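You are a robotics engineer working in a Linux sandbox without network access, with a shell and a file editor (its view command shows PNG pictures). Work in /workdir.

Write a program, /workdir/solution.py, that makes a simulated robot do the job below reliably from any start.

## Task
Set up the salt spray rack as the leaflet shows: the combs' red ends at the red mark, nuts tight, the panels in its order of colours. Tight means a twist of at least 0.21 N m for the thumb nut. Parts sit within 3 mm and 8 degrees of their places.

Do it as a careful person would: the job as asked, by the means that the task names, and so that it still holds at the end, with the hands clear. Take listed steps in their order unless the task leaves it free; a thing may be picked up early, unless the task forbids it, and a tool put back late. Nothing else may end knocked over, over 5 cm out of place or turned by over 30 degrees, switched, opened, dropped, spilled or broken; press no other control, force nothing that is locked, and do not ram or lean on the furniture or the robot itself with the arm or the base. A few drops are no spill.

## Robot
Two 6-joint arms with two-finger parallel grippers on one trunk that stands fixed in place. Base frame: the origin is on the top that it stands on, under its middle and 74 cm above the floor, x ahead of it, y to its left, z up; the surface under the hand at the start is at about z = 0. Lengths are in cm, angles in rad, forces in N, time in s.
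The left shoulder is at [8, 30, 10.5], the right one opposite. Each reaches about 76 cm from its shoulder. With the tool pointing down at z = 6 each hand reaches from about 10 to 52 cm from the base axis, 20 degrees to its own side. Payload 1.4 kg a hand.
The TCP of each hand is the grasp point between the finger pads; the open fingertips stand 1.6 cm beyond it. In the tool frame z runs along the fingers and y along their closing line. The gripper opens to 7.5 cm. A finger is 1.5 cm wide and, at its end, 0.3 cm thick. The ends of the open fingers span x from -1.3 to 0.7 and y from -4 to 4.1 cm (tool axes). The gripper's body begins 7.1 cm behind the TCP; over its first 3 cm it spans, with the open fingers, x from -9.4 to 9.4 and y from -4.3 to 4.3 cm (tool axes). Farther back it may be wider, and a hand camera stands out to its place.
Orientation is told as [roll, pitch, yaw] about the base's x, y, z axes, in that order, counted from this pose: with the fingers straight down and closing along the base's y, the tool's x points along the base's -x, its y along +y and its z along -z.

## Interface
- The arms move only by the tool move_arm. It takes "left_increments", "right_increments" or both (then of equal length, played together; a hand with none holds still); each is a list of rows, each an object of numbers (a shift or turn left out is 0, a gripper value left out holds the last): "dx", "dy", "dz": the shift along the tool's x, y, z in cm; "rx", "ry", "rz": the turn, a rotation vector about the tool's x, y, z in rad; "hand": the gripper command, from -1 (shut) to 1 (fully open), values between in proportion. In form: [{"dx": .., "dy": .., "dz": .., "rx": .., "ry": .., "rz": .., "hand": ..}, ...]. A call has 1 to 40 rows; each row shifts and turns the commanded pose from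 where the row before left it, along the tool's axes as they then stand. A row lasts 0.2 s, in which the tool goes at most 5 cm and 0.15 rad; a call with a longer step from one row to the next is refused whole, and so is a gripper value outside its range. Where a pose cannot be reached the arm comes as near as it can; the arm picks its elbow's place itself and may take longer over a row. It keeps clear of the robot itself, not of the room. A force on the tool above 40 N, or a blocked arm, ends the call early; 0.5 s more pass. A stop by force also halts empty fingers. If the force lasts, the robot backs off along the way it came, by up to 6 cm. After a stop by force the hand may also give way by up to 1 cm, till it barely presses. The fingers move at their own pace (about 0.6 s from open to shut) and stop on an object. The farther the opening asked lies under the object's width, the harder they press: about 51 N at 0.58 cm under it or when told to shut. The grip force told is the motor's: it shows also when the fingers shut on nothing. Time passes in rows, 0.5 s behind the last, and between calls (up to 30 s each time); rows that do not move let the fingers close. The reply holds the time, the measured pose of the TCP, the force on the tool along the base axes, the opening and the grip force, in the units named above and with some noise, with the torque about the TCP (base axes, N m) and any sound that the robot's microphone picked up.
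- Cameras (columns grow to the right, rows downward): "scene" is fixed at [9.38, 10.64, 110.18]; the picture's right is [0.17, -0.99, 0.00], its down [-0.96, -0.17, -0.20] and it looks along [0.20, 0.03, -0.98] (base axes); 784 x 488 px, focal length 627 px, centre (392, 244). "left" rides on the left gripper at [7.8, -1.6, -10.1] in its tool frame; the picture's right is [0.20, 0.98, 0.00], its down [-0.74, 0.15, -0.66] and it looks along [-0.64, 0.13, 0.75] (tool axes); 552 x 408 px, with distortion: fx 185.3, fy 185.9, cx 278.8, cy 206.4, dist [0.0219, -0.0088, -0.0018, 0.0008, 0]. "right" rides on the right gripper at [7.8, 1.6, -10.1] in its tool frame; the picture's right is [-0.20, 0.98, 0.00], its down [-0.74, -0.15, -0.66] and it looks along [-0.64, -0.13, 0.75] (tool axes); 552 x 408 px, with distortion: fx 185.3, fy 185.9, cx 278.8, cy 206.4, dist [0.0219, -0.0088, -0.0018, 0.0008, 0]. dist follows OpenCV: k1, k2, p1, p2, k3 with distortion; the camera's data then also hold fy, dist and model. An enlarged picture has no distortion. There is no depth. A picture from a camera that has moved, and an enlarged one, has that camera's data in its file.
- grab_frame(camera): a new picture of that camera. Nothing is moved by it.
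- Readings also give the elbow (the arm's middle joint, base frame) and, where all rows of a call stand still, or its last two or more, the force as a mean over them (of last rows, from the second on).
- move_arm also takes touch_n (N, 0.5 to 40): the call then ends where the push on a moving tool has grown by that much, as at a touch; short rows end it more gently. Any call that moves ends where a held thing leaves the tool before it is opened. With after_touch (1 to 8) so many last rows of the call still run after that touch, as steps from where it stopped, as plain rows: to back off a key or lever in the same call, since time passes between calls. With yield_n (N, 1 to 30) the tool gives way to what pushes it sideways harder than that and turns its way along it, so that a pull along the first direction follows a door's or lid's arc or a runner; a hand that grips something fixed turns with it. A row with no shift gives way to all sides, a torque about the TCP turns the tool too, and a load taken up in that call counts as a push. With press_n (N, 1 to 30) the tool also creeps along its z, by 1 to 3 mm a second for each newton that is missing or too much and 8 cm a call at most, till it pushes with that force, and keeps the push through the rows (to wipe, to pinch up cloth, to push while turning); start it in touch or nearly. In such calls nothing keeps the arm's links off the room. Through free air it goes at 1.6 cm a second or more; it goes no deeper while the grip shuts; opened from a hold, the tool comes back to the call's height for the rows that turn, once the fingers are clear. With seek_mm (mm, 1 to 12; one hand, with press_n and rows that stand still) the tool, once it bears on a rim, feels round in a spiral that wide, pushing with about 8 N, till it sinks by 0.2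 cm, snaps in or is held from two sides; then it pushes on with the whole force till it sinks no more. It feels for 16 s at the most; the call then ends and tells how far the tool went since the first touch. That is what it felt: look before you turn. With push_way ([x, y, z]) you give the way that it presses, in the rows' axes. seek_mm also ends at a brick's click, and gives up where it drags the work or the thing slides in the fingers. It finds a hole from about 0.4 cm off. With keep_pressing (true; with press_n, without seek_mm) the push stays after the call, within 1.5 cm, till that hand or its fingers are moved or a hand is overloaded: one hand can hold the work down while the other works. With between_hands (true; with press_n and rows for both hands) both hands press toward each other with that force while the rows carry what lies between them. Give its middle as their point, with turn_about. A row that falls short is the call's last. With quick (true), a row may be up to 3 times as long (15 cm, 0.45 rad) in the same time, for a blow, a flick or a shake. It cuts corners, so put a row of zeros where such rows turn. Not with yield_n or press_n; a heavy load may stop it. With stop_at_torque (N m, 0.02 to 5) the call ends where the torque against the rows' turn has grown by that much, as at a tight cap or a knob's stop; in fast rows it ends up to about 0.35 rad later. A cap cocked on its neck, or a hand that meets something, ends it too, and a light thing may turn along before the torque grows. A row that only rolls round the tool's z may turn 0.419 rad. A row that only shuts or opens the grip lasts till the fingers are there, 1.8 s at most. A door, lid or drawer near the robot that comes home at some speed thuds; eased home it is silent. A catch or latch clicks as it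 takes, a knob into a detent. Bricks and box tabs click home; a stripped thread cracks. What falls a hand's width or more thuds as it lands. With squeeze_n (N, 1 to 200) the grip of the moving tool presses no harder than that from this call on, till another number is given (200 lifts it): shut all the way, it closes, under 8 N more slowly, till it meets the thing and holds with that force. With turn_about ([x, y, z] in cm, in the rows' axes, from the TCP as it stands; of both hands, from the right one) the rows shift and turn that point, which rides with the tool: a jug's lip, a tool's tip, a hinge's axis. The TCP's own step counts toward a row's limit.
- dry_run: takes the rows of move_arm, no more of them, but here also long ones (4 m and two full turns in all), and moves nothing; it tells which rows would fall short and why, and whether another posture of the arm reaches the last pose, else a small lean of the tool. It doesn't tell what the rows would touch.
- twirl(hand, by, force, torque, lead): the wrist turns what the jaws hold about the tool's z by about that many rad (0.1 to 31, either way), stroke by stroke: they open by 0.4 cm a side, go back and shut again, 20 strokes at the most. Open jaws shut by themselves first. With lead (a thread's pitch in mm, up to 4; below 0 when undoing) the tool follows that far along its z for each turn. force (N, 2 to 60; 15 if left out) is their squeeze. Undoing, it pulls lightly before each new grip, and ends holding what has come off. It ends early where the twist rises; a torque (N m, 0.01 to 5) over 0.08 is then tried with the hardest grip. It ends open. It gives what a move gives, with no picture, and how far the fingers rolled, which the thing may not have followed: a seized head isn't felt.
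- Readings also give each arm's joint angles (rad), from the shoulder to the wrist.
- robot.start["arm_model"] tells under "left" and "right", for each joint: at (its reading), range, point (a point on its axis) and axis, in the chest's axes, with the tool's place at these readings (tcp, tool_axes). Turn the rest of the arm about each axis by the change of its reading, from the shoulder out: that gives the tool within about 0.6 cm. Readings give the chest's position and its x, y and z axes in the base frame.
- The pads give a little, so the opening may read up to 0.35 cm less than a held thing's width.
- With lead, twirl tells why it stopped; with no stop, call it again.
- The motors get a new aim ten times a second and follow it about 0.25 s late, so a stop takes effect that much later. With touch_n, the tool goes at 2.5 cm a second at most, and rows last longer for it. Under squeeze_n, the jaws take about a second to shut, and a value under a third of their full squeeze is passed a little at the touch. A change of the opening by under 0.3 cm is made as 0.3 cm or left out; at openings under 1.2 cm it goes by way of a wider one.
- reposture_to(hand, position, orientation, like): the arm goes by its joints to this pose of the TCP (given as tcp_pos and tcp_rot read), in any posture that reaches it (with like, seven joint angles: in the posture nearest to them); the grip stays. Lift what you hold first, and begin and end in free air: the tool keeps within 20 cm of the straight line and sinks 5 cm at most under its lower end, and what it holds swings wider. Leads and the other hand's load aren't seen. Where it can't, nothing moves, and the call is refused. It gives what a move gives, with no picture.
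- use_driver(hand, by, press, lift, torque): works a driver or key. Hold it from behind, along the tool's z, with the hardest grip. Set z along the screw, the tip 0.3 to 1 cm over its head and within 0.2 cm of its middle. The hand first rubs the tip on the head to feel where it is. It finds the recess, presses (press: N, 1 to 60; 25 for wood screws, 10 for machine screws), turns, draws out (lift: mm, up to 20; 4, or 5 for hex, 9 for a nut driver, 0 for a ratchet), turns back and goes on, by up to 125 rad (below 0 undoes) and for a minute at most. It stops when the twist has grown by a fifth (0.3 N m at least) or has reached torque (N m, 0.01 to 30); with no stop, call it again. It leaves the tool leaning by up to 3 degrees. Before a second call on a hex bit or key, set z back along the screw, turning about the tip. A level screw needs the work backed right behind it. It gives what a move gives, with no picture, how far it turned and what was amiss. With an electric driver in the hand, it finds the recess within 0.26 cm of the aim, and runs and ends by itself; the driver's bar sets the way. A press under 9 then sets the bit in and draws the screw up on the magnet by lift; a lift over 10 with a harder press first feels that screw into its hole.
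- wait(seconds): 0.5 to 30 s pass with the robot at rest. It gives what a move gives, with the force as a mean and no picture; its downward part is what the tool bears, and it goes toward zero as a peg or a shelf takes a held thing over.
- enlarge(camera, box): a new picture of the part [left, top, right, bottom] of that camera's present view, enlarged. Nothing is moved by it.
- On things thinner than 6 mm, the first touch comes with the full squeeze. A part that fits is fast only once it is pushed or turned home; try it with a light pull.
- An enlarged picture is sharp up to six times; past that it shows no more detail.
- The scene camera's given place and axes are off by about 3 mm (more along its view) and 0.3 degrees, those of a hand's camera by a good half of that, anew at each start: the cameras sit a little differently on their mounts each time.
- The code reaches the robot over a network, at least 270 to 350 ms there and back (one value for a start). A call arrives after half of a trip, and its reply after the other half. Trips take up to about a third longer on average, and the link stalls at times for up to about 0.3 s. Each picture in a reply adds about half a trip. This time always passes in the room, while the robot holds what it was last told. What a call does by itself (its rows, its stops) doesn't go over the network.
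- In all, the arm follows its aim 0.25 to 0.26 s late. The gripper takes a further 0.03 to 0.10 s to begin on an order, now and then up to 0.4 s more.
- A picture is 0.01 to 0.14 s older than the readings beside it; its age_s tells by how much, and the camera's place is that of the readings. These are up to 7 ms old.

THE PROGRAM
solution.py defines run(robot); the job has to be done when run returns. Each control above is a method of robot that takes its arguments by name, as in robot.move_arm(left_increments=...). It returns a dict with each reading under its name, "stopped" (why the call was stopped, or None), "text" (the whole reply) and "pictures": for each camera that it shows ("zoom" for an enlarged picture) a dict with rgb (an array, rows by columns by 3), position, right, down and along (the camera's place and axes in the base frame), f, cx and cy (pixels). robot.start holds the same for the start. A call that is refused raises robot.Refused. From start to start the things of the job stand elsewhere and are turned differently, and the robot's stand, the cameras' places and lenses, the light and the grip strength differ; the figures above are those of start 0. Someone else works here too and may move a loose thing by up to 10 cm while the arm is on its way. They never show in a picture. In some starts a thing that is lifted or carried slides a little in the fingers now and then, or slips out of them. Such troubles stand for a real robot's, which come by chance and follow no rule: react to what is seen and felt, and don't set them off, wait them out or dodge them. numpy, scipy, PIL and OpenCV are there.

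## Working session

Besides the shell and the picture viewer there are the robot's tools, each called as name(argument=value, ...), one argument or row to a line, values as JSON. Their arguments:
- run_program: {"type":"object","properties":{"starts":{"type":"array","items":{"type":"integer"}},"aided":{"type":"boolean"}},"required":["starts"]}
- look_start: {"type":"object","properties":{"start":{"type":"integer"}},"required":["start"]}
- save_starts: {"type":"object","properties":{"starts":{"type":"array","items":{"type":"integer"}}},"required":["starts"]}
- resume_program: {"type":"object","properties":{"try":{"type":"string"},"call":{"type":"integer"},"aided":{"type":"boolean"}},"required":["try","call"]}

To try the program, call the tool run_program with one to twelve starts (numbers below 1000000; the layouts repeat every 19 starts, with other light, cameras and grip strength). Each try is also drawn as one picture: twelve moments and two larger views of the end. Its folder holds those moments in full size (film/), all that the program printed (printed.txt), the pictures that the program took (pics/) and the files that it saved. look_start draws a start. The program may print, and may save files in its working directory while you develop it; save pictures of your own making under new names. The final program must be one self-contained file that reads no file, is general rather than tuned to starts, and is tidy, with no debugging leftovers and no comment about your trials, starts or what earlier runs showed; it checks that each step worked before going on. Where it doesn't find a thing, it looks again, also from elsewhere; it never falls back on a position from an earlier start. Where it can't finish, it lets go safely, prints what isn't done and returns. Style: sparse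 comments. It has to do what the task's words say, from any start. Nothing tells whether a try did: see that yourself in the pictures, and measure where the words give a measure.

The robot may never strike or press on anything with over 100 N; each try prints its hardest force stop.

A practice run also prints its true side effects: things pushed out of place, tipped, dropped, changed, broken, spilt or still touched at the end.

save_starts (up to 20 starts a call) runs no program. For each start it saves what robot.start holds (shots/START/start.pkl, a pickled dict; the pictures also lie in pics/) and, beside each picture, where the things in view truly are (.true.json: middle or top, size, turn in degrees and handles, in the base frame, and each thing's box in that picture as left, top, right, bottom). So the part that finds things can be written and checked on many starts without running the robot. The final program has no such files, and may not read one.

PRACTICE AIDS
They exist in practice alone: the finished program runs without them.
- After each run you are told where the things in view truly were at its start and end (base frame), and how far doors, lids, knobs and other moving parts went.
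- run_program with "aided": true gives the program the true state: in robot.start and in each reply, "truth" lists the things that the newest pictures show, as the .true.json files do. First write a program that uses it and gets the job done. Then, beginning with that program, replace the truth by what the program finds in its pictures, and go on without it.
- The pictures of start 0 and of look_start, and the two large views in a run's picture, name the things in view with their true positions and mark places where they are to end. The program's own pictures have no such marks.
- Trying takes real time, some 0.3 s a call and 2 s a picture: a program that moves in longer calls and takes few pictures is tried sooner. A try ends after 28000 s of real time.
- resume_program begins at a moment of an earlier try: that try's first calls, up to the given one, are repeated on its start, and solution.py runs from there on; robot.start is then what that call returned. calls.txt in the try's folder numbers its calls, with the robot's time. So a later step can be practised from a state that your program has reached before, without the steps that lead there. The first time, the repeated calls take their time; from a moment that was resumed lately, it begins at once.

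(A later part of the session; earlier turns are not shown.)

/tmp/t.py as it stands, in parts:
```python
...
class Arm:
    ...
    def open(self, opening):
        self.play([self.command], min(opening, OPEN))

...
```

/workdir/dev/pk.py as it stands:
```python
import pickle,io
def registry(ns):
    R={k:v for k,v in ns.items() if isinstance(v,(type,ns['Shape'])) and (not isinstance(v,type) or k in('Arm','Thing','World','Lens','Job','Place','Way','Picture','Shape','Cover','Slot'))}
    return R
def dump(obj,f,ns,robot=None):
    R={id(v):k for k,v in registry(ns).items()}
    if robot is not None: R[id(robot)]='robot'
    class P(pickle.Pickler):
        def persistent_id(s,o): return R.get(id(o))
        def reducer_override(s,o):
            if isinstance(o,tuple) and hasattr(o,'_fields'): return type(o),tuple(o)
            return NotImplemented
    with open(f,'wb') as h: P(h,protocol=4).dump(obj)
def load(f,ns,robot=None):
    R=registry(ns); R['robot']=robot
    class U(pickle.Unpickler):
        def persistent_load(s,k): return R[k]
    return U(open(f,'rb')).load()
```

```bash
cd /workdir; cat src/p4*
```

```text
# ---------------------------------------------------------------- what is known

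LEEWAYS = (1, 3, 8)


class Thing:
    """Something with an uncertain pose, kept relative to the table, an arm or another thing."""

    def __init__(self, shape, slot, parent=None, local=None):
        self.shape, self.slot, self.parent, self.local = shape, slot, parent, local
        self.colour, self.misses, self.sightings, self.last, self.home = None, 0, 0, None, None
        self.cast, self.tints = np.zeros(2), np.zeros((6, 4))

    def __str__(self):
        return f"{self.colour} panel" if self.colour else self.shape.name

    @property
    def pose(self):
        if isinstance(self.parent, Arm):
            return self.parent.true_tool() @ self.local
        return self.parent.pose @ self.local if self.parent else self.local

    @property
    def known(self):
        return self.local is not None and (not isinstance(self.parent, Thing) or self.parent.known)


class World:
    """A Kalman filter over the arms' reading errors, the cameras' places and the things' poses."""
    PLAY = np.array([0.22, 0.2, 0.2, 0.25, 0.25, 0.25]) * DEG
    IN_SLOT = spread([0.03, 0.1, 0.02], [0.2, 2, 0.5])

    def __init__(self, robot):
        self.robot = robot
        self.arms = [Arm(robot, "left"), Arm(robot, "right")]
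        slots = (np.arange(6) + 6 * i for i in itertools.count())
        for arm in self.arms:
            arm.slot = np.concatenate([next(slots) for _ in range(4)])
        shapes = (LEAFLET, BASE, BLOCK, FUNNEL, CYLINDER, COMB, NUT, BAR, STAND, PANEL)
        self.things = [Thing(s, next(slots)) for s in shapes for _ in range(s.count)]
        self.leaflet, self.base, self.block = self.things[:3]
        self.cameras = {name: Thing(None, next(slots)) for name in ("scene", "left", "right")}
        self.P = np.zeros((next(slots)[0],) * 2)
        self.table = [-30.0, 42.0]
        self.surveyed = self.passing = False
        self.cells = grid(np.arange(0, 60, 4.0), np.arange(-88, 90, 4.0), [1.0])
        self.interest = np.ones(len(self.cells))
        for panel, x in zip(self.all(PANEL), BLOCK_SLOTS):
            self.put(panel, self.block, shift(x, 0, 0.6), self.IN_SLOT)
        for name, arm in (("scene", None), ("left", self.arms[0]), ("right", self.arms[1])):
            camera = self.cameras[name]
            camera.name, camera.lens = name, Lens(robot.start["pictures"][name])
            if arm:
                camera.mount = inv(arm.tool(arm.q)) @ camera.lens.given
                self.put(camera, arm, camera.mount, spread(0.18, 0.2))
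                offsets, sags = np.array([0.7, 0.7, 0.9, 3, 3, 3]) * DEG, np.array([0, 0.6, 0.6, 0.6, 0.6, 0]) * DEG
                self.P[arm.slot, arm.slot] = np.r_[offsets, sags, self.PLAY, [1.5] * 3, [0.35 * DEG] * 3] ** 2
                self.update(self.locate(arm)[1][:3], np.zeros(3), 0.5 ** 2 * np.eye(3))
                arm.camera = camera
            else:
                self.put(camera, None, camera.lens.given, spread([0.3, 0.3, 0.7], 0.3))

    def all(self, shape):
        return [t for t in self.things if t.shape is shape]

    def known(self):
        return [t for t in self.things if t.known]

    def children(self, parent):
        return [t for t in self.things if t.parent is parent and t.local is not None]

    def other(self, arm):
        return self.arms[arm is self.arms[0]]

    def put(self, thing, parent, local, C):
        thing.parent, thing.local, thing.misses = parent, local, 0
        self.P[thing.slot] = self.P[:, thing.slot] = 0
        self.loosen(thing, C)

    def loosen(self, thing, C):
        self.P[np.ix_(thing.slot, thing.slot)] += C

    def locate(self, node):
        """A pose, and how it depends on the filter's state."""
        H = np.zeros((6, len(self.P)))
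        if node is None:
            return np.eye(4), H
        if isinstance(node, Arm):
            T, J = node.true_tool(), node.jacobian(node.true_angles(node.q))
            H[:, node.slot] = np.hstack([J, J * node.loads(node.q), J, adjoint(inv(T) @ shift(*node.root))])
            return T, H
        T, H = self.locate(node.parent)
        H = adjoint(inv(node.local)) @ H
        H[:, node.slot] += np.eye(6)
        return T @ node.local, H

    def relative(self, thing, to):
        (A, Ha), (B, Hb) = self.locate(to), self.locate(thing)
        M = inv(A) @ B
        return M, Hb - adjoint(inv(M)) @ Ha

    def attach(self, thing, parent):
        self.age()
        thing.local, H = self.relative(thing, parent)
        thing.parent = parent
        self.P[thing.slot] = H @ self.P
        self.P[:, thing.slot] = self.P @ H.T

    def age(self):
        """Play in the joints is forgotten as they move."""
        for arm in self.arms:
            keep, slot = np.exp(-arm.travel / 0.8), arm.slot[12:18]
            arm.errors[12:18] *= keep
            self.P[slot] *= keep[:, None]
            self.P[:, slot] *= keep
            self.P[slot, slot] += (1 - keep ** 2) * self.PLAY ** 2 + np.minimum(0.4 * arm.travel, 0.1 * DEG) ** 2
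            arm.travel[:] = 0

    def surprise(self, H, z, R):
        return z @ np.linalg.solve(H @ self.P @ H.T + R, z)

    def update(self, H, z, R):
        K = np.linalg.solve(H @ self.P @ H.T + R, H @ self.P).T
        self.P = self.P - K @ H @ self.P
        self.P = (self.P + self.P.T) / 2
        change = K @ z
        for arm in self.arms:
            arm.errors = arm.errors + change[arm.slot]
        for thing in self.things + list(self.cameras.values()):
            if thing.local is not None:
                thing.local = thing.local @ twist(change[thing.slot])

    def snapshot(self):
        nodes = self.things + list(self.cameras.values())
        return self.P.copy(), [a.errors.copy() for a in self.arms], [(t, t.parent, t.local) for t in nodes]

    def restore(self, snapshot):
        self.P = snapshot[0].copy()
        for arm, errors in zip(self.arms, snapshot[1]):
            arm.errors = errors.copy()
        for thing, parent, local in snapshot[2]:
            thing.parent, thing.local = parent, local

    @staticmethod
    def on_table(shape, pose, shifts, yaw):
        """The spread of something that can only slide and turn on the table."""
        A = adjoint(inv(pose) @ shift(*pose[:3, 3]))
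        C = A @ spread([shifts, shifts, shape.lift], [0.1, 0.1, yaw]) @ A.T
        if shape.round:
            C[5], C[:, 5], C[5, 5] = 0, 0, 1e-6
        return C

    def slack(self, thing):
        """How far a thing may be from where it was left without being sought anew."""
        if thing.parent is None:
            return self.on_table(thing.shape, thing.pose, 0.25, 40 / norm(np.ptp(np.vstack(thing.shape.corners), axis=0)) ** 1.2)
        if isinstance(thing.parent, Arm):
            A = adjoint(inv(thing.local) @ shift(z=0.8))
            return A @ spread([0.2, 0.05, 0.2], [1, 3, 1]) @ A.T
        return spread(0.1, 0.8)

    def balls(self, arm, q):
        B = arm_balls(arm.side, arm.width)
        F = arm.true_frames(q)[B[:, 4].astype(int)]
        return np.c_[apply(F, B[:, None, :3])[:, 0], B[:, 3:]]

    def cover(self, camera, but=(), pose=None):
        back = inv(camera.pose if pose is None else pose)
        shapes = [(t.shape, back @ t.pose, 0.08) for t in self.known() if t not in but]
        balls = [np.c_[np.linspace((0, 0, 3), (-24, 0, 60), 16), np.full(16, 4.5)]]
        for arm in self.arms:
            balls.append(np.c_[np.linspace(arm.root - 7 * UP, arm.root + 2 * UP, 3), np.full(3, 5.0)])
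            B = self.balls(arm, arm.q)
            if camera.parent is arm:
                tool = inv(camera.local)
                shapes += [(FINGER, tool @ k @ shift(y=arm.width / 2), 0.18) for k in (np.eye(4), MIRROR)]
                shapes.append((PALM, tool, 0.3))
                B = B[B[:, 4] < 2] if pose is None else B[:0]
            balls.append(B[:, :4] + [0, 0, 0, 0.3])
        balls = np.vstack(balls)
        return Cover(shapes, np.c_[apply(back, balls[:, :3]), balls[:, 3]])

    # ------------------------------------------------------------ looking

    def shoot(self, camera, around=None):
        """A picture, enlarged around some points if they are given."""
        if around is None:
            data = self.robot.grab_frame(camera=camera.name)["pictures"][camera.name]
        else:
            wide = camera.lens
            U = np.clip(wide.pixels(apply(inv(camera.pose), around)), 0, wide.size)
            size = wide.size * np.clip((np.ptp(U, axis=0) / wide.size).max(), 0.22, 1)
            corner = np.clip((U.min(0) + U.max(0) - size) / 2, 0, wide.size - size)
            frame = np.r_[corner, corner + size].astype(int).tolist()
            data = self.robot.enlarge(camera=camera.name, box=frame)["pictures"]["zoom"]
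        picture = Picture(data, camera)
        if camera.parent:
            camera.parent.note(camera.parent.q, picture.given @ inv(camera.mount))
        self.age()
        return picture

    def observe(self, picture, thing, leeways=(1,)):
        """Refines a thing's pose. True if it is there, False if it is not, None if the picture cannot tell."""
        M, H = self.relative(thing, picture.eye)
        if not picture.may_show(apply(M, thing.shape.spots[:, :3])):
            return None
        C, slack, cover = 2 * H @ self.P @ H.T + spread(0.03, 0.1), self.slack(thing), self.cover(picture.eye, [thing])
        fit = Fit(picture, thing.shape, M, C, cover)
        enough, granted = 0.7 * fit.points, 0
        for leeway in leeways:
            if fit.points >= 25 and fit.quality < 0.8:
                wider = max((Fit(picture, thing.shape, M, C + leeway ** 2 * slack, cover, coarse)
                             for coarse in ((0, 4) if picture.focal[0] > 300 else (0,))), key=lambda f: f.quality * (f.points >= enough))
                if wider.points >= enough and wider.quality > max(fit.quality + 0.12, 0.62):
                    fit, granted = wider, leeway
        self.loosen(thing, granted ** 2 * slack)
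        if fit.points < 25:
            return None
        if fit.quality < 0.5:
            return False if fit.points > 0.4 * fit.contour.whole and fit.contrast < 0.35 else None
        A = adjoint(shift(*fit.contour.X.mean(0)))
        R = fit.noise + A @ spread(0.012 + 0.001 * np.median(fit.contour.Y[:, 2]), 0.1) @ A.T
        if self.surprise(H, fit.shifted, R) > 22:
            if fit.quality < 0.62:
                return None
            self.loosen(thing, 0.1 * slack)
            R = R * max(1, self.surprise(H, fit.shifted, R) / 16)
        self.update(H, fit.shifted, R)
        thing.misses, thing.sightings = 0, thing.sightings + 1
        for patch, total in zip(thing.shape.patches, thing.tints):
            total += picture.tint(apply(fit.M, patch), cover)
        return True

    def bearings(self, picture):
        """Roughly fixes a hand camera's pose by everything known in its picture."""
        camera, H = self.locate(picture.eye)
        C = H @ self.P @ H.T
        if np.trace(C[3:, 3:]) < (1.0 * DEG) ** 2:
            return
        parts = [(t, Contour(picture, t.shape, inv(camera) @ t.pose, self.cover(picture.eye, [t]))) for t in self.known()]
        parts = [(c.Y, c.U, c.N, c.colour) for _, c in parts if len(c.X)]
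        if parts:
            Y, U, N, colour = map(np.concatenate, zip(*parts))
            J = pixel_jacobian(picture, np.eye(4), Y)
            d = align(picture, U, N, colour, J, 1.5 * C + spread(0.2, 0.2))
            J = (J * N[..., None]).sum(1)[colour > 0]
            self.update(H, -d, inv(J.T @ J / max(len(J), 50) + 0.01 * inv(C)) + spread(0.3, 0.3))

    def review(self, picture, things=None, handled=None):
        """Observes known things; those that are not where they were are sought nearby, or forgotten."""
        before = self.snapshot()
        self.bearings(picture)
        seen = {t: self.observe(picture, t, LEEWAYS if t is handled else (1,)) for t in things or self.things if t.known}
        missed = [t for t, there in seen.items() if there is False and t.parent is None]
        if len(missed) > max(2, list(seen.values()).count(True)):
            self.restore(before)
            return {}
        for thing in missed:
            pose, misses = thing.local, thing.misses
            thing.last, thing.local = pose, None
            if not self.search(picture, thing, within=14):
                thing.local, thing.misses = pose, misses
                self.doubt(thing)
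        return seen

    def doubt(self, thing):
        thing.misses += 1
        if thing.misses > 1:
            self.forget(thing)

    def forget(self, thing):
        thing.last, thing.parent, thing.local = thing.pose, None, None
        self.interest += 0.05 + 8 * np.exp(-(norm(self.cells[:, :2] - thing.last[:2, 3], axis=1) / 10) ** 2)

    def over_table(self, X):
        return (X[:, 0] > -9) & (X[:, 0] < 64) & (X[:, 1] > self.table[0] - 2) & (X[:, 1] < self.table[1] + 2)

    def measure_table(self, picture):
        X = grid(np.arange(0, 50, 2.0), np.arange(-110, 110, 2.0), [0])
        Y = apply(inv(picture.eye.pose), X)
        U = picture.pixels(Y)
        bare = (Y[:, 2] > 0.6 * norm(Y, axis=1)) & picture.shows(U) & (picture.sample(picture.maps, SOLID, U) < 0.3)
        ys = X[:110, 1][bare.reshape(-1, 110).sum(0) > 5]
        self.table = [min([self.table[0], *ys]), max([self.table[1], *ys])]

    def overlaps(self, shape, pose):
        X = apply(pose, shape.spots[shape.spots[:, 4] > 0, :3])
        for t in self.known():
            Y = apply(inv(t.pose), X)
            if any(np.mean((Y @ S[:, :3].T + S[:, 3]).max(1) < 0.15) > 0.2 for S in t.shape.solids):
                return True
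        return False

    def search(self, picture, thing, within=None):
        """Seeks a thing whose place is not known, anywhere or within a distance of its last place."""
        def allowed(X):
            return self.over_table(X) & (within is None or norm(X[:, :2] - thing.last[:2, 3], axis=1) < within + extent)

        panels = self.children(thing) if thing is self.block else []
        slots = [BLOCK_SLOTS[self.all(PANEL).index(p)] for p in panels]
        shape = make_block(slots) if panels else thing.shape
        body, extent = shape.spots[shape.spots[:, 4] > 0, :3], norm(shape.spots[:, :2], axis=1).max()
        camera, H = self.locate(picture.eye)
        cover, fits = self.cover(picture.eye), []
        for usual, rest in zip([True] + [False] * 3, shape.rests):
            found = [c for c in candidates(picture, camera, shape, rest, cover, allowed) if allowed(apply(c[1], body)).all()]
            for score, pose in found[:4 if usual else 3]:
                A = adjoint(inv(pose) @ camera) @ H
                C = self.on_table(shape, pose, 0.7, 1.5 * shape.pitch / DEG) + A @ self.P @ A.T + spread(0.03, 0.1)
                fit = Fit(picture, shape, inv(camera) @ pose, C, cover)
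                quality, contrast = (0.42, 0.15) if panels else (0.62 if usual and within is None else 0.72, 0.3)
                if (fit.points > 30 and fit.quality > quality and fit.contrast > contrast
                        and fit.points > 0.45 * fit.contour.whole and not self.overlaps(shape, camera @ fit.M)):
                    fits.append((fit.quality + 0.3 * fit.contrast + 0.2 * score + 0.1 * usual, pose, fit))
        for _, pose, fit in sorted(fits, key=lambda f: -f[0])[:2]:
            before = self.snapshot()
            self.put(thing, None, pose, self.on_table(shape, pose, 3.0, 20))
            self.update(self.relative(thing, picture.eye)[1], fit.shifted, 2 * fit.noise + spread(0.1, 0.3))
            if len(panels) == len(BLOCK_SLOTS) and thing.last is not None and thing.last[:2, 0] @ pose[:2, 0] < 0:
                self.put(thing, None, thing.local @ rz(np.pi), self.on_table(shape, thing.local @ rz(np.pi), 0.3, 1))
            for panel, x in zip(panels, slots):
                self.put(panel, thing, shift(x, 0, 0.6), self.IN_SLOT)
                panel.tints[:] = 0
            seen = [self.observe(picture, panel) for panel in panels]
            if seen.count(True) >= min(len(panels), 4) and False not in seen:
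                thing.sightings = 1
                return True
            self.restore(before)
        return False

    def search_all(self, picture):
        failed = set()
        for thing in self.things:
            if thing.local is None and thing.shape not in failed and not self.search(picture, thing):
                failed.add(thing.shape)
        Y = apply(inv(picture.eye.pose), self.cells)
        clear = (Y[:, 2] > 2) & picture.shows(picture.pixels(Y), 20)
        clear[clear] = ~self.cover(picture.eye).hides(Y[clear])
        self.interest[clear] *= 1 - 0.8 * ramp(picture.focal[0] / norm(Y[clear], axis=1), 2, 8)
```

```bash
cd /workdir/dev; export OMP_NUM_THREADS=1 OPENBLAS_NUM_THREADS=1; timeout 560 python t13.py 0 2 4 6 9 11 12 13 14 15 16 17 18 | sort -n; cat top.py | head -40; cat mkworlds.py
```

```text
0 4s L2 L3 L3 R3 L1 R2 L3 L2 L2 L2 L1 L1 L0 R1 L1 R1
2 3s L2 L2 L3 L3 L1 L1 L2 L1 L1 L1 L1 L1 L1 L1 L1 L1
4 4s L1 L1 L3 R3 L1 L0 L2 L2 L2 L1 L1 L1 L0 R2 L1 R2
6 4s L1 L2 L3 L3 L3 R3 L2 L2 L1 L1 L1 L1 L0 R1 L1 L1
9 3s L1 L2 L4 bar:L6 L1 L0 L2 L2 L2 L2 L3 L1 L2 R4 L1 L2
11 7s R1 R2 R3 bar:[funnel]R6>stR10>R2 R1 R0 R2 R2 pan:R7>baR0 R0 pan:L10>blR1 R1 R0 R0 R1 R1
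12 3s L1 L1 L2 L4 L0 L2 L2 L2 L3 L2 pan:L11>blL1 L1 L0 L0 L1 L4
13 4s R1 R2 R2 R2 R0 R0 pan:R16e pan:R9>baR0 pan:L11>blR3 R1 pan:L10>blR1 R4 R1 R1 R1 R1
14 6s L1 com:L5>L1 L3 bar:R8>L2 L1 R3 L2 L2 L1 L1 L1 L1 L0 R1 L1 L2
15 5s R2 com:L5>L1 R2 bar:R11 R0 R1 L0 L0 L0 L0 L0 L0 R0 L1 R1 R1
16 4s L1 R2 R2 R3 R1 nut:R6>L1 L0 L0 L0 L0 L0 L0 R0 R1 R1 R1
17 4s L2 L3 L3 bar:L14h L1 L2 L3 L3 L2 L2 L2 L2 L1 R1 L1 L2
18 6s L2 L2 L2 bar:L11s L0 L0 L2 L1 L1 L1 L1 L1 L0 L1 L1 L1
from viz import *
import pk
def top(w,k=3.0,arms=False):
    im=np.full((int(75*k),int(170*k),3),235,np.uint8)
    def px(X): return np.c_[(90-X[:,1])*k,(66-X[:,0])*k].astype(np.int32)
    cols={'comb':(200,0,0),'bar':(0,0,255),'nut':(200,170,0),'cylinder':(0,150,255),'funnel':(255,120,0),'panel':(0,130,0)}
    for t in w.known():
        for V in t.shape.corners: cv2.polylines(im,[cv2.convexHull(px(apply(t.pose,V)))],True,cols.get(t.shape.name,(60,60,60)),1)
        if t.shape in(BASE,COMB): cv2.circle(im,tuple(px(apply(t.pose,t.shape.anchor[None]))[0].tolist()),3,(255,0,0),-1)
    for a in w.arms:
        cv2.circle(im,tuple(px(a.root[None])[0].tolist()),int(5*k),(0,0,0),1)
        if arms:
            for b in w.balls(a,a.q): cv2.circle(im,tuple(px(b[None,:3])[0].tolist()),int(b[3]*k),(120,120,120),1)
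    cv2.circle(im,tuple(px(np.zeros((1,3)))[0].tolist()),int(5*k),(0,0,0),1)
    return im
if __name__=='__main__':
    ims=[]
    for s in sys.argv[1:]:
        im=top(pk.load(f'../worlds/start{s}.pkl',vars(TT))); cv2.putText(im,s,(5,15),0,0.5,(0,0,0)); ims.append(im)
    tile(ims,2)
from t2 import *
import pk
def one(f):
    w=replay(f); w.surveyed=True; pk.dump(w,'/workdir/worlds/'+f.split('/')[-2][4:]+'.pkl',vars(TT),w.robot); sys.stdout.flush()
if __name__=='__main__':
    from multiprocessing import Pool
    Pool(2).map(one,sorted(glob.glob('../runs/012_*/log.pkl')))
```

```bash
cd /workdir; sed -n 1,301p src/p2*
```

```text
# ---------------------------------------------------------------- shapes

LIGHTER, DARKER, PLAIN, SOLID, WHITE, DARK, RED, BLUE, YELLOW, ORANGE, PAINT = range(-2, 9)
PLATE = 1.4
GROOVES = (-1.5, -5.9)
STUD_X, STUD_Y, STUD_TOP = 13.8, -3.7, 4.9
RING_X, RING_Y = 7.5, 5.1
LEAN = 20 * DEG
SLOTS = -10.0 + 3.5 * np.arange(6)
BLOCK_SLOTS = -10.0 + 4.0 * np.arange(6)
PAGE = shift(z=0.3) @ rx(60 * DEG)


def box(x0, x1, y0, y1, z0, z1):
    return np.array(list(itertools.product((x0, x1), (y0, y1), (z0, z1))), float)


def rectangle(x0, x1, y0, y1, z):
    return np.array([(x0, y0, z), (x1, y0, z), (x1, y1, z), (x0, y1, z)], float)


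def circle(r, z, centre=(0, 0), n=32):
    t = np.arange(n) * 2 * np.pi / n
    r = r * (1 + 3.3 / n ** 2)
    return np.c_[centre[0] + r * np.cos(t), centre[1] + r * np.sin(t), np.full(n, z)]


def lathe(profile, centre=(0, 0), n=32):
    return np.vstack([circle(r, z, centre, n) for r, z in profile])


def grid(xs, ys, zs):
    return np.array(list(itertools.product(xs, ys, zs)), float)


class Shape:
    """Convex solids for contact and occlusion, edges for fitting, coloured spots for finding."""

    def __init__(self, name, count=1):
        self.name, self.count = name, count
        self.solids, self.corners = [], []
        self.edges, self.spots, self.balls = np.zeros((0, 17)), np.zeros((0, 5)), np.zeros((0, 4))
        self.round, self.lift, self.patches = False, 0.015, []
        self.rests = [np.eye(4)]
        self.twins = [np.eye(4)]

    @property
    def feet(self):
        corners = np.vstack(self.corners)
        return corners[corners[:, 2] < corners[:, 2].min() + 0.01]

    def edge(self, a, b, n1, n2, crease, colour, inward):
        self.edges = np.vstack([self.edges, np.r_[a, b, n1, n2, crease, colour, inward]])

    def solid(self, V, colour=None, crease=0.9, above=-9.0):
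        hull = ConvexHull(V)
        self.solids.append(np.unique(hull.equations.round(4), axis=0))
        self.corners.append(V[hull.vertices])
        for f, neighbours in enumerate(hull.neighbors if colour is not None else []):
            for k, g in enumerate(neighbours):
                n1, n2 = hull.equations[[f, g], :3]
                a, b = V[np.delete(hull.simplices[f], k)]
                if g > f and n1 @ n2 < 0.9999 and max(a[2], b[2]) > above:
                    self.edge(a, b, n1, n2, n1 @ n2 < crease, colour, -n1 - n2)

    def outline(self, P, colour=PLAIN, normal=UP):
        for a, b in zip(P, np.roll(P, -1, 0)):
            self.edge(a, b, normal, np.zeros(3), 1, colour, P.mean(0) - (a + b) / 2)

    def spot(self, P, colour, weight):
        self.spots = np.vstack([self.spots, np.c_[P, np.full(len(P), colour), np.full(len(P), weight / len(P))]])

    def ball(self, P, radius):
        self.balls = np.vstack([self.balls, np.c_[P, np.full(len(P), radius)]])


def make_base():
    s = Shape("base")
    s.solid(np.vstack([box(-16.2, 16.2, -8.5, 8.5, 0.22, PLATE - 0.22), box(-15.98, 15.98, -8.28, 8.28, 0, PLATE)]),
            SOLID, crease=-1)
    s.outline(rectangle(-15.3, -11.7, 1.5, 3.1, PLATE), RED)
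    for y in GROOVES:
        s.outline(rectangle(-15.14, 15.14, y - 0.74, y + 0.74, PLATE + 0.5))
        s.solid(box(-15.35, 15.35, y - 0.955, y + 0.955, PLATE, PLATE + 0.5), PLAIN)
    for k in (-1, 1):
        for r, inside in ((2.28, DARKER), (2.63, LIGHTER)):
            s.outline(circle(r, PLATE + 0.53, (k * RING_X, RING_Y)), inside)
        s.solid(lathe([(2.6, PLATE), (2.6, PLATE + 0.25)], (k * RING_X, RING_Y), 12))
        s.solid(lathe([(0.39, PLATE), (0.39, STUD_TOP - 0.12), (0.29, STUD_TOP)], (k * STUD_X, STUD_Y), 16), WHITE,
                crease=-1, above=PLATE + 0.1)
    s.anchor, s.colour, s.pitch = np.array([-13.5, 2.3, PLATE]), RED, 4 * DEG
    s.spot(grid(np.linspace(-15, 15, 8), np.linspace(-7.5, 7.5, 4), [PLATE]), SOLID, 0.7)
    s.spot(grid((-14.5, -13.5, -12.5), [2.3], [PLATE]), RED, 0.3)
    s.spot(np.vstack([grid(np.linspace(-15, 15, 6), (-10, 10), [0.5]), grid((-17.7, 17.7), (-6, 0, 6), [0.5])]),
           SOLID, -0.6)
    return s


def make_comb():
    s = Shape("comb", 2)
    profile = [(-15, 0), (-15, 1), (-11.6, 1), (-11.6, 3.2)]
    for x in SLOTS:
        mouth, throat = x + 2.4 * np.tan(LEAN), x + 2.0 * np.tan(LEAN)
        profile += [(mouth - 0.35, 3.2), (throat - 0.15, 2.8), (x - 0.15, 0.8), (x + 0.15, 0.8), (throat + 0.15, 2.8),
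                    (mouth + 0.35, 3.2)]
    P = np.array([(x, 0, z) for x, z in profile + [(11.6, 3.2), (11.6, 1), (15, 1), (15, 0)]], float)
    across = np.array([0, 0.6, 0])
    normals = np.cross(unit(np.roll(P, -1, 0) - P), [0, 1, 0])
    for a, b, n, before in zip(P, np.roll(P, -1, 0), normals, np.roll(normals, 1, 0)):
        in_slot = max(abs(a[0]), abs(b[0])) < 11 and min(a[2], b[2]) < 3
        colour = RED if max(a[0], b[0]) < -9.4 and min(a[2], b[2]) > 0.9 else WHITE if min(a[2], b[2]) > 0.9 else PLAIN
        for k in (-1, 1):
            s.edge(a + k * across, b + k * across, n, k * unit(across), 1, PLAIN if in_slot else colour, -n - k * across)
        if abs(a[0]) > 11 or a[2] > 3:
            s.edge(a - across, a + across, n, before, 1, PLAIN, -n - before)
    s.solid(box(-15, 15, -0.6, 0.6, 0, 1))
    s.solid(box(-11.6, 11.6, -0.6, 0.6, 0, 3.2))
    s.anchor, s.colour, s.pitch = np.array([-10.6, 0, 2.6]), RED, 1.5 * DEG
    s.spot(np.array([(-14, 0, 0.9), (-12.7, 0, 0.9), (-10.6, 0, 2.2), (-10.6, 0, 3.1)]), RED, 0.35)
    s.spot(np.vstack([grid(SLOTS + 2.6, [0], [3.2]), [(13.5, 0, 1)]]), WHITE, 0.35)
    s.spot(grid(np.linspace(-8, 14, 8), [0], [0.9]), SOLID, 0.3)
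    s.spot(grid(np.linspace(-12, 12, 7), (-3.5, 3.5), [1.6]), WHITE, -0.4)
    s.spot(np.array([(-17, 0, 1), (-11, -3.5, 1.6), (-11, 3.5, 1.6), (-6, 0, 2)]), RED, -0.3)
    s.ball(grid(np.linspace(-14.5, 14.5, 30), [0], [0.55]), 0.6)
    s.ball(grid(np.linspace(-11, 11, 23), [0], [2.6]), 0.7)
    s.rests += [shift(z=0.6) @ rx(k * np.pi / 2) for k in (-1, 1)]
    return s


def make_bar():
    s = Shape("bar", 2)
    s.solid(box(-0.98, 0.98, -3.58, 3.58, -0.48, 0.48), BLUE)
    for k in (-1, 1):
        s.outline(circle(0.467, 0.5 * k, n=16), normal=k * UP)
    s.anchor, s.colour, s.pitch = np.zeros(3), BLUE, 10 * DEG
    s.spot(grid((-0.6, 0.6), (-3.1, -1.2, 1.2, 3.1), [0.2]), BLUE, 1)
    s.spot(np.vstack([grid((-2.2, 2.2), (-3, -1, 1, 3), [0]), grid([0], (-4.8, 4.8), [0])]), BLUE, -0.8)
    s.ball(grid((-0.5, 0.5), np.linspace(-3.1, 3.1, 8), [0]), 0.55)
    s.rests = [shift(z=0.5), shift(z=1.0) @ ry(np.pi / 2)]
    s.twins = [np.eye(4), rx(np.pi), ry(np.pi), rz(np.pi)]
    return s


def make_nut():
    s = Shape("nut", 2)
    s.solid(lathe([(1.4, 0.6), (1.4, 1.6)]), YELLOW)
    s.solid(lathe([(0.9, 0), (0.9, 0.6)]), YELLOW)
    s.outline(circle(0.43, 1.6, n=16))
    s.outline(circle(0.43, 0, n=16), normal=-UP)
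    s.anchor, s.colour, s.pitch, s.round = np.array([0, 0, 1.1]), YELLOW, 20 * DEG, True
    s.spot(lathe([(1.0, 0.9), (1.0, 1.4)], n=6), YELLOW, 1)
    s.spot(circle(2.8, 1.0, n=8), YELLOW, -0.9)
    s.ball(circle(0.85, 1.1, n=8), 0.6)
    s.ball(circle(0.5, 0.4, n=5), 0.42)
    s.rests += [shift(z=1.6) @ rx(np.pi), shift(z=1.4) @ rx(np.pi / 2)]
    return s


def make_cylinder():
    s = Shape("cylinder", 2)
    s.solid(lathe([(2.2, 0), (2.2, 0.6), (2.1, 0.7)]), BLUE, crease=-1)
    s.solid(lathe([(1.45, 0.7), (1.45, 10)]), SOLID, above=1)
    s.outline(circle(1.25, 10), DARKER)
    s.outline(circle(1.45, 0.71))
    s.anchor, s.colour, s.pitch, s.round = np.array([0, 0, 0.4]), BLUE, 10 * DEG, True
    s.spot(circle(1.8, 0.4, n=10), BLUE, 0.8)
    s.spot(grid([0], [0], np.linspace(3, 9.5, 5)), SOLID, 0.3)
    s.spot(circle(3.6, 0.4, n=10), BLUE, -0.7)
    s.ball(circle(1.75, 0.42, n=14), 0.5)
    s.ball(grid([0], [0], np.linspace(1.6, 8.8, 7)), 1.6)
    s.rests += [shift(z=2.195) @ rx(np.pi / 2 + np.arctan(0.75 / 9.4))]
    return s


def make_funnel():
    s = Shape("funnel", 2)
    s.solid(lathe([(0.43, 3.0), (2.9, 7.0), (2.9, 7.8)]), ORANGE, crease=-1, above=3.1)
    s.solid(lathe([(0.35, 0), (0.43, 3.0)], n=16), ORANGE, crease=-1)
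    s.outline(circle(2.9, 7.8), ORANGE)
    s.outline(circle(2.75, 7.8), DARKER)
    s.anchor, s.colour, s.pitch, s.round = np.array([0, 0, 6.3]), ORANGE, 10 * DEG, True
    s.spot(lathe([(2.5, 7.4), (1.5, 5.3)], n=8), ORANGE, 0.75)
    s.spot(grid([0], [0], (0.5, 1.5, 2.5, 3.5)), ORANGE, 0.25)
    s.spot(np.vstack([lathe([(4.2, 7.6), (3.4, 3.0)], n=8)]), ORANGE, -0.6)
    s.ball(circle(2.35, 7.3, n=14), 0.65)
    s.ball(np.array([(0, 0, 5.9)]), 1.9)
    s.ball(np.array([(0, 0, 4.3)]), 1.1)
    s.ball(grid([0], [0], np.linspace(0.4, 3, 5)), 0.45)
    s.rests += [shift(z=0.33) @ rx(np.pi / 2 - np.arctan(2.55 / 7)), shift(z=7.8) @ rx(np.pi)]
    s.lift = 0.4
    return s


def make_panel():
    s = Shape("panel", 6)
    s.solid(box(-0.1, 0.1, -3.5, 3.5, 0, 10), SOLID)
    s.anchor, s.colour, s.pitch = np.array([0, 0, 5.0]), SOLID, 8 * DEG
    s.spot(grid([0], (-3, -1, 1, 3), np.linspace(0.5, 9.5, 5)), SOLID, 1)
    s.spot(np.vstack([grid([0], (-4.3, 4.3), (1, 4, 6, 9)), grid([0], (-2, 2), (-0.8, 10.8))]), SOLID, -0.8)
    s.ball(grid([0], np.linspace(-3.25, 3.25, 8), np.linspace(0.25, 9.75, 11)), 0.3)
    s.rests = [shift(z=0.1) @ ry(np.pi / 2)]
    s.twins = [np.eye(4), rz(np.pi)]
    s.patches = [grid([0], np.linspace(-3, 3, 9), np.linspace(3.5, 9.4, 9))]
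    return s


def make_block(filled=()):
    s = Shape("block")
    s.solid(box(-11.5, 11.5, -2.5, 2.5, 0, 0.6), SOLID, above=0.1)
    for x in BLOCK_SLOTS:
        s.solid(box(x - 0.93, x + 0.93, -2.5, 2.5, 0, 2.6), PLAIN, above=1)
    s.anchor, s.colour, s.pitch = np.array([-10, 0, 2.0]), SOLID, 4 * DEG
    s.spot(grid(np.linspace(-11, 11, 8), (-1.8, 1.8), [0.8]), SOLID, 0.4 if filled else 1)
    s.spot(np.vstack([grid(BLOCK_SLOTS, (-5, 5), [0.5]), grid((-13.5, 13.5), (-2, 2), [0.5])]), SOLID, -0.3 if filled else -0.8)
    for x in filled:
        s.solid(box(x - 0.1, x + 0.1, -3.5, 3.5, 0.6, 10.6), SOLID)
        s.spot(grid([x], (-2.7, 0, 2.7), (6, 9.7)), PAINT, 0.5 / len(filled))
        s.spot(grid([x], (-2.7, 0, 2.7), (6, 9.7)), SOLID, 0.4 / len(filled))
        s.spot(grid([x], (-5, 5), [10]), SOLID, -0.25 / len(filled))
    if len(filled) == len(BLOCK_SLOTS):
        s.anchor, s.colour = np.array([-10, 0, 8.0]), PAINT
    return s


def make_stand():
    s = Shape("stand")
    s.solid(box(-7, 7, -2.5, 2.5, 0, 0.8), SOLID)
    for x in (-4.5, 4.5):
        s.solid(lathe([(1.2, 0.8), (1.2, 4.8)], (x, 0), 20), PLAIN, above=1)
        s.outline(circle(0.92, 4.8, (x, 0), 20), DARK)
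    s.anchor, s.colour, s.pitch = np.array([0, 0, 0.8]), SOLID, 8 * DEG
    s.spot(grid(np.linspace(-6.4, 6.4, 6), (-1.9, 1.9), [0.6]), SOLID, 0.75)
    s.spot(grid((-4.5, 4.5), [0], [4.8]), DARK, 0.25)
    s.spot(np.vstack([grid((-6, -2, 2, 6), (-3.9, 3.9), [0.4]), grid((-8.4, 8.4), (-1.5, 1.5), [0.4])]), SOLID, -0.8)
    return s


def make_leaflet():
    s = Shape("leaflet")
    facing = PAGE[:3, 2]
    s.solid(np.vstack([apply(PAGE, box(-21, 21, 0, 29.7, -0.3, -0.05)), rectangle(-21, 21, 0.3, 15, 0)]))
    s.outline(apply(PAGE, rectangle(-21, 21, 0, 29.7, 0)), WHITE, facing)
    s.outline(apply(PAGE, rectangle(3.5, 16.5, 1.07, 7.82, 0)), DARK, facing)
    for u in (7.0, 13.0):
        s.outline(apply(PAGE, circle(1.13, 0, (u, 6.47), 16)), ORANGE, facing)
    s.anchor, s.colour, s.pitch = apply(PAGE, np.array([[7.0, 6.47, 0]]))[0], ORANGE, 3 * DEG
    s.spot(apply(PAGE, grid((7, 13), [6.47], [0])), ORANGE, 0.4)
    s.spot(apply(PAGE, grid((4.3, 10, 15.7), (5, 7.2), [0])), DARK, 0.3)
    s.spot(apply(PAGE, grid((-17, -2, 1.7, 18.5), (2, 7), [0])), WHITE, 0.3)
    s.spot(apply(PAGE, grid((-23, 23), (2, 8), [0])), WHITE, -0.2)
    s.patches = [apply(PAGE, grid(u + np.linspace(-0.25, 0.35, 4), np.linspace(1.8, 4.15, 9), [0]))
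                 for u in 6.7 + 1.41 * np.arange(6)]
    return s


def make_finger():
    """One finger, its pad in the plane y = 0; rows hold z, back x, front x and thickness."""
    s = Shape("finger")
    rows = [(1.65, -0.8, 0.7, 0.3), (0.7, -1.5, 0.75, 0.5), (-0.3, -2.3, 0.8, 0.75), (-1.5, -3.4, 0.9, 1.1),
            (-2.8, -4.5, 1.0, 1.6), (-4.3, -6.5, 1.1, 2.0), (-5.6, -10, 1.2, 2.4)]
    s.solid(np.vstack([box(x0, x1, 0, t, z, z) for z, x0, x1, t in rows]))
    for z, x0, x1, t in rows:
        r = t / 2
        xs = np.linspace(x0 + r, x1 - r, int((x1 - x0) / max(0.55, 1.5 * r)) + 1)
        s.ball(grid(xs, [r], [min(z, 1.65 - r)]), r)
    return s


def make_palm():
    s = Shape("palm")
    s.solid(box(-9.6, 1.2, -4.4, 4.4, -8.8, -5.8))
    s.solid(lathe([(3.0, -8.8), (3.0, -19)], (-4.4, 0), 12))
    return s


BASE, COMB, BAR, NUT, CYLINDER, FUNNEL = make_base(), make_comb(), make_bar(), make_nut(), make_cylinder(), make_funnel()
PANEL, BLOCK, STAND, LEAFLET, FINGER, PALM = make_panel(), make_block(), make_stand(), make_leaflet(), make_finger(), make_palm()
MIRROR = np.diag([1.0, -1, 1, 1])
SEATS = {COMB: shift(0, GROOVES, PLATE), BAR: shift([-STUD_X, STUD_X], STUD_Y, PLATE + 1.5),
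         NUT: shift([-STUD_X, STUD_X], STUD_Y, STUD_TOP - 0.8),
         CYLINDER: shift([-RING_X, RING_X], RING_Y, PLATE), FUNNEL: shift([-RING_X, RING_X], RING_Y, PLATE + 5.68)}


def line_of_balls(link, a, b, n, radius):
    return np.c_[np.linspace(a, b, n), np.full(n, radius), np.full(n, link)]


def arm_balls(side, opening):
    """Rows of x, y, z, radius and the number of the frame that carries the ball."""
    finger = np.c_[FINGER.balls + [0, opening / 2, 0, 0], np.full(len(FINGER.balls), 6)]
    palm = [line_of_balls(6, (-8.2, y, -7.4), (-0.2, y, -7.4), 4, 1.9) for y in (-3, 0, 3)]
    return np.vstack([finger, finger * [1, -1, 1, 1, 1], *palm,
                      line_of_balls(6, (-4.4, 0, -10.5), (-4.4, 0, -17), 3, 3.8),
                      line_of_balls(6, (0, -0.5 * side, -11.8), (6, -1.4 * side, -11.8), 3, 1.4),
                      line_of_balls(6, (8.8, -1.7 * side, -11), (8.8, -1.7 * side, -11), 1, 2.5),
                      line_of_balls(4, (0, 0, 0), (0, 0, 7.4), 3, 4.8),
                      line_of_balls(2, (0, 0, 0), (3, 0, 6), 2, 5.0),
                      line_of_balls(2, (7, 0, 6), (21, 0, 6), 4, 4.3),
                      line_of_balls(1, (0, 0, 6), (0, 0, 22), 5, 4.8)])
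```

```bash
cd /workdir/dev; export OMP_NUM_THREADS=1 OPENBLAS_NUM_THREADS=1; python top.py 5 7 3 1 13 17; ls ../shots/5 ../shots/5/pics 2>/dev/null | head
```

```text
../shots/5:
pics
start.pkl

../shots/5/pics:
000_left.json
000_left.png
000_left.true.json
000_right.json
000_right.png
```

View /workdir/view/s.png

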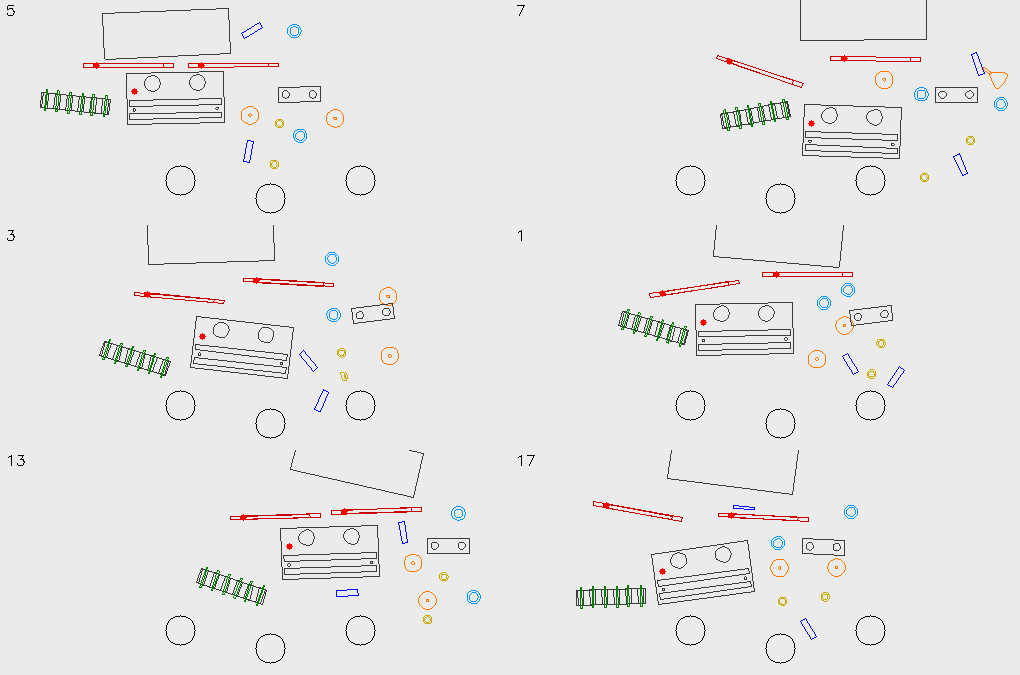

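```bash
cd /workdir; python - <<'E'
import json,glob
for s in (5,7,3,17,1):
    seen={}
    for f in glob.glob(f'shots/{s}/pics/*.true.json'):
        d=json.load(open(f))
        items=d if isinstance(d,list) else d.get('things',d)
        for t in items:
            seen[json.dumps({k:v for k,v in t.items() if k not in('box',)})]=1
    print('--',s)
    for k in sorted(seen):
        if 'panel' not in k and 'comb' not in k: print(k[:170])
E
```

```text
-- 5
{"name": "clamp bar", "centre": [15.6, 7.6, 0.5], "size": [2.0, 7.2, 1.0], "yaw": -100.0, "tilt": 0, "foot_top_z": [0.0, 1.0]}
{"name": "clamp bar", "centre": [56.0, 6.3, 0.5], "size": [2.0, 7.2, 1.0], "yaw": -149.0, "tilt": 0, "foot_top_z": [0.0, 1.0]}
{"name": "fog cylinder", "centre": [20.7, -9.7, 5.0], "size": [4.4, 4.4, 10.0], "yaw": 162.0, "tilt": 0, "foot_top_z": [0.0, 10.0]}
{"name": "fog cylinder", "centre": [55.7, -8.0, 5.0], "size": [4.4, 4.4, 10.0], "yaw": 90.0, "tilt": 0, "foot_top_z": [0.0, 10.0]}
{"name": "fog funnel", "centre": [26.4, -21.4, 3.9], "size": [5.8, 5.8, 7.8], "yaw": -77.0, "tilt": 0, "foot_top_z": [0.0, 7.8]}
{"name": "rack base", "centre": [33.4, 31.8, 2.5], "size": [32.4, 17.0, 4.9], "yaw": -89.0, "tilt": 0, "foot_top_z": [0.0, 4.9]}
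{"name": "thumb nut", "centre": [11.2, -1.1, 0.8], "size": [2.8, 2.8, 1.6], "yaw": 84.0, "tilt": 0, "foot_top_z": [0.0, 1.6]}
{"name": "thumb nut", "centre": [24.9, -2.9, 0.8], "size": [2.8, 2.8, 1.6], "yaw": -23.0, "tilt": 0, "foot_top_z": [0.0, 1.6]}
-- 7
{"name": "clamp bar", "centre": [11.1, -60.9, 0.5], "size": [2.0, 7.2, 1.0], "yaw": -67.0, "tilt": 0, "foot_top_z": [0.0, 1.0]}
{"name": "clamp bar", "centre": [44.8, -66.7, 0.5], "size": [2.0, 7.2, 1.0], "yaw": -70.0, "tilt": 0, "foot_top_z": [0.0, 1.0]}
{"name": "fog cylinder", "centre": [31.2, -74.1, 5.0], "size": [4.4, 4.4, 10.0], "yaw": -176.0, "tilt": 0, "foot_top_z": [0.0, 10.0]}
{"name": "fog cylinder", "centre": [34.5, -47.8, 5.0], "size": [4.4, 4.4, 10.0], "yaw": -109.0, "tilt": 0, "foot_top_z": [0.0, 10.0]}
{"name": "fog funnel", "centre": [39.3, -35.4, 3.9], "size": [5.8, 5.8, 7.8], "yaw": -97.0, "tilt": 0, "foot_top_z": [0.0, 7.8]}
{"name": "fog funnel", "centre": [41.0, -71.7, 1.6], "size": [5.8, 5.8, 7.8], "yaw": -55.0, "tilt": 70, "foot_top_z": [-3.5, 6.8]}
{"name": "rack base", "centre": [22.1, -24.6, 2.5], "size": [32.4, 17.0, 4.9], "yaw": -92.0, "tilt": 0, "foot_top_z": [0.0, 4.9]}
{"name": "thumb nut", "centre": [6.8, -48.8, 0.8], "size": [2.8, 2.8, 1.6], "yaw": 27.0, "tilt": 0, "foot_top_z": [0.0, 1.6]}
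-- 3
{"name": "clamp bar", "centre": [20.9, -12.8, 0.5], "size": [2.0, 7.2, 1.0], "yaw": -50.0, "tilt": 0, "foot_top_z": [0.0, 1.0]}
{"name": "clamp bar", "centre": [7.8, -17.2, 0.5], "size": [2.0, 7.2, 1.0], "yaw": -115.0, "tilt": 0, "foot_top_z": [0.0, 1.0]}
{"name": "fog cylinder", "centre": [36.3, -21.1, 5.0], "size": [4.4, 4.4, 10.0], "yaw": -58.0, "tilt": 0, "foot_top_z": [0.0, 10.0]}
{"name": "fog cylinder", "centre": [55.1, -20.7, 5.0], "size": [4.4, 4.4, 10.0], "yaw": 89.0, "tilt": 0, "foot_top_z": [0.0, 10.0]}
{"name": "fog funnel", "centre": [22.7, -39.8, 3.9], "size": [5.8, 5.8, 7.8], "yaw": 139.0, "tilt": 0, "foot_top_z": [0.0, 7.8]}
{"name": "fog funnel", "centre": [42.2, -39.1, 3.9], "size": [5.8, 5.8, 7.8], "yaw": -168.0, "tilt": 0, "foot_top_z": [0.0, 7.8]}
{"name": "rack base", "centre": [25.4, 9.4, 2.5], "size": [32.4, 17.0, 4.9], "yaw": -96.0, "tilt": 0, "foot_top_z": [0.0, 4.9]}
{"name": "thumb nut", "centre": [15.8, -24.7, 0.8], "size": [2.8, 2.8, 1.6], "yaw": 171.0, "tilt": 0, "foot_top_z": [0.0, 1.6]}
-- 17
{"name": "clamp bar", "centre": [48.3, 13.5, 0.5], "size": [2.0, 7.2, 1.0], "yaw": -3.0, "tilt": 0, "foot_top_z": [0.0, 1.0]}
{"name": "clamp bar", "centre": [7.1, -9.7, 0.5], "size": [2.0, 7.2, 1.0], "yaw": 123.0, "tilt": 0, "foot_top_z": [0.0, 1.0]}
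{"name": "fog cylinder", "centre": [35.4, 0.6, 5.0], "size": [4.4, 4.4, 10.0], "yaw": 0.0, "tilt": 0, "foot_top_z": [0.0, 10.0]}
{"name": "fog cylinder", "centre": [46.1, -23.8, 5.0], "size": [4.4, 4.4, 10.0], "yaw": -55.0, "tilt": 0, "foot_top_z": [0.0, 10.0]}
{"name": "fog funnel", "centre": [27.2, 0.0, 3.9], "size": [5.8, 5.8, 7.8], "yaw": 68.0, "tilt": 0, "foot_top_z": [0.0, 7.8]}
{"name": "fog funnel", "centre": [27.4, -19.0, 3.9], "size": [5.8, 5.8, 7.8], "yaw": 102.0, "tilt": 0, "foot_top_z": [0.0, 7.8]}
{"name": "rack base", "centre": [25.5, 25.4, 2.5], "size": [32.4, 17.0, 4.9], "yaw": -82.0, "tilt": 0, "foot_top_z": [0.0, 4.9]}
{"name": "thumb nut", "centre": [16.1, -1.1, 0.8], "size": [2.8, 2.8, 1.6], "yaw": -160.0, "tilt": 0, "foot_top_z": [0.0, 1.6]}
-- 1
{"name": "clamp bar", "centre": [15.1, -38.8, 0.5], "size": [2.0, 7.2, 1.0], "yaw": 55.0, "tilt": 0, "foot_top_z": [0.0, 1.0]}
{"name": "clamp bar", "centre": [19.4, -23.6, 0.5], "size": [2.0, 7.2, 1.0], "yaw": 121.0, "tilt": 0, "foot_top_z": [0.0, 1.0]}
{"name": "fog cylinder", "centre": [39.8, -14.8, 5.0], "size": [4.4, 4.4, 10.0], "yaw": -120.0, "tilt": 0, "foot_top_z": [0.0, 10.0]}
{"name": "fog cylinder", "centre": [44.2, -22.8, 5.0], "size": [4.4, 4.4, 10.0], "yaw": -71.0, "tilt": 0, "foot_top_z": [0.0, 10.0]}
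{"name": "fog funnel", "centre": [21.0, -12.4, 3.9], "size": [5.8, 5.8, 7.8], "yaw": -113.0, "tilt": 0, "foot_top_z": [0.0, 7.8]}
{"name": "fog funnel", "centre": [32.1, -21.6, 3.9], "size": [5.8, 5.8, 7.8], "yaw": 85.0, "tilt": 0, "foot_top_z": [0.0, 7.8]}
{"name": "rack base", "centre": [31.1, 11.8, 2.5], "size": [32.4, 17.0, 4.9], "yaw": -89.0, "tilt": 0, "foot_top_z": [0.0, 4.9]}
{"name": "thumb nut", "centre": [26.3, -33.8, 0.8], "size": [2.8, 2.8, 1.6], "yaw": -25.0, "tilt": 0, "foot_top_z": [0.0, 1.6]}
```

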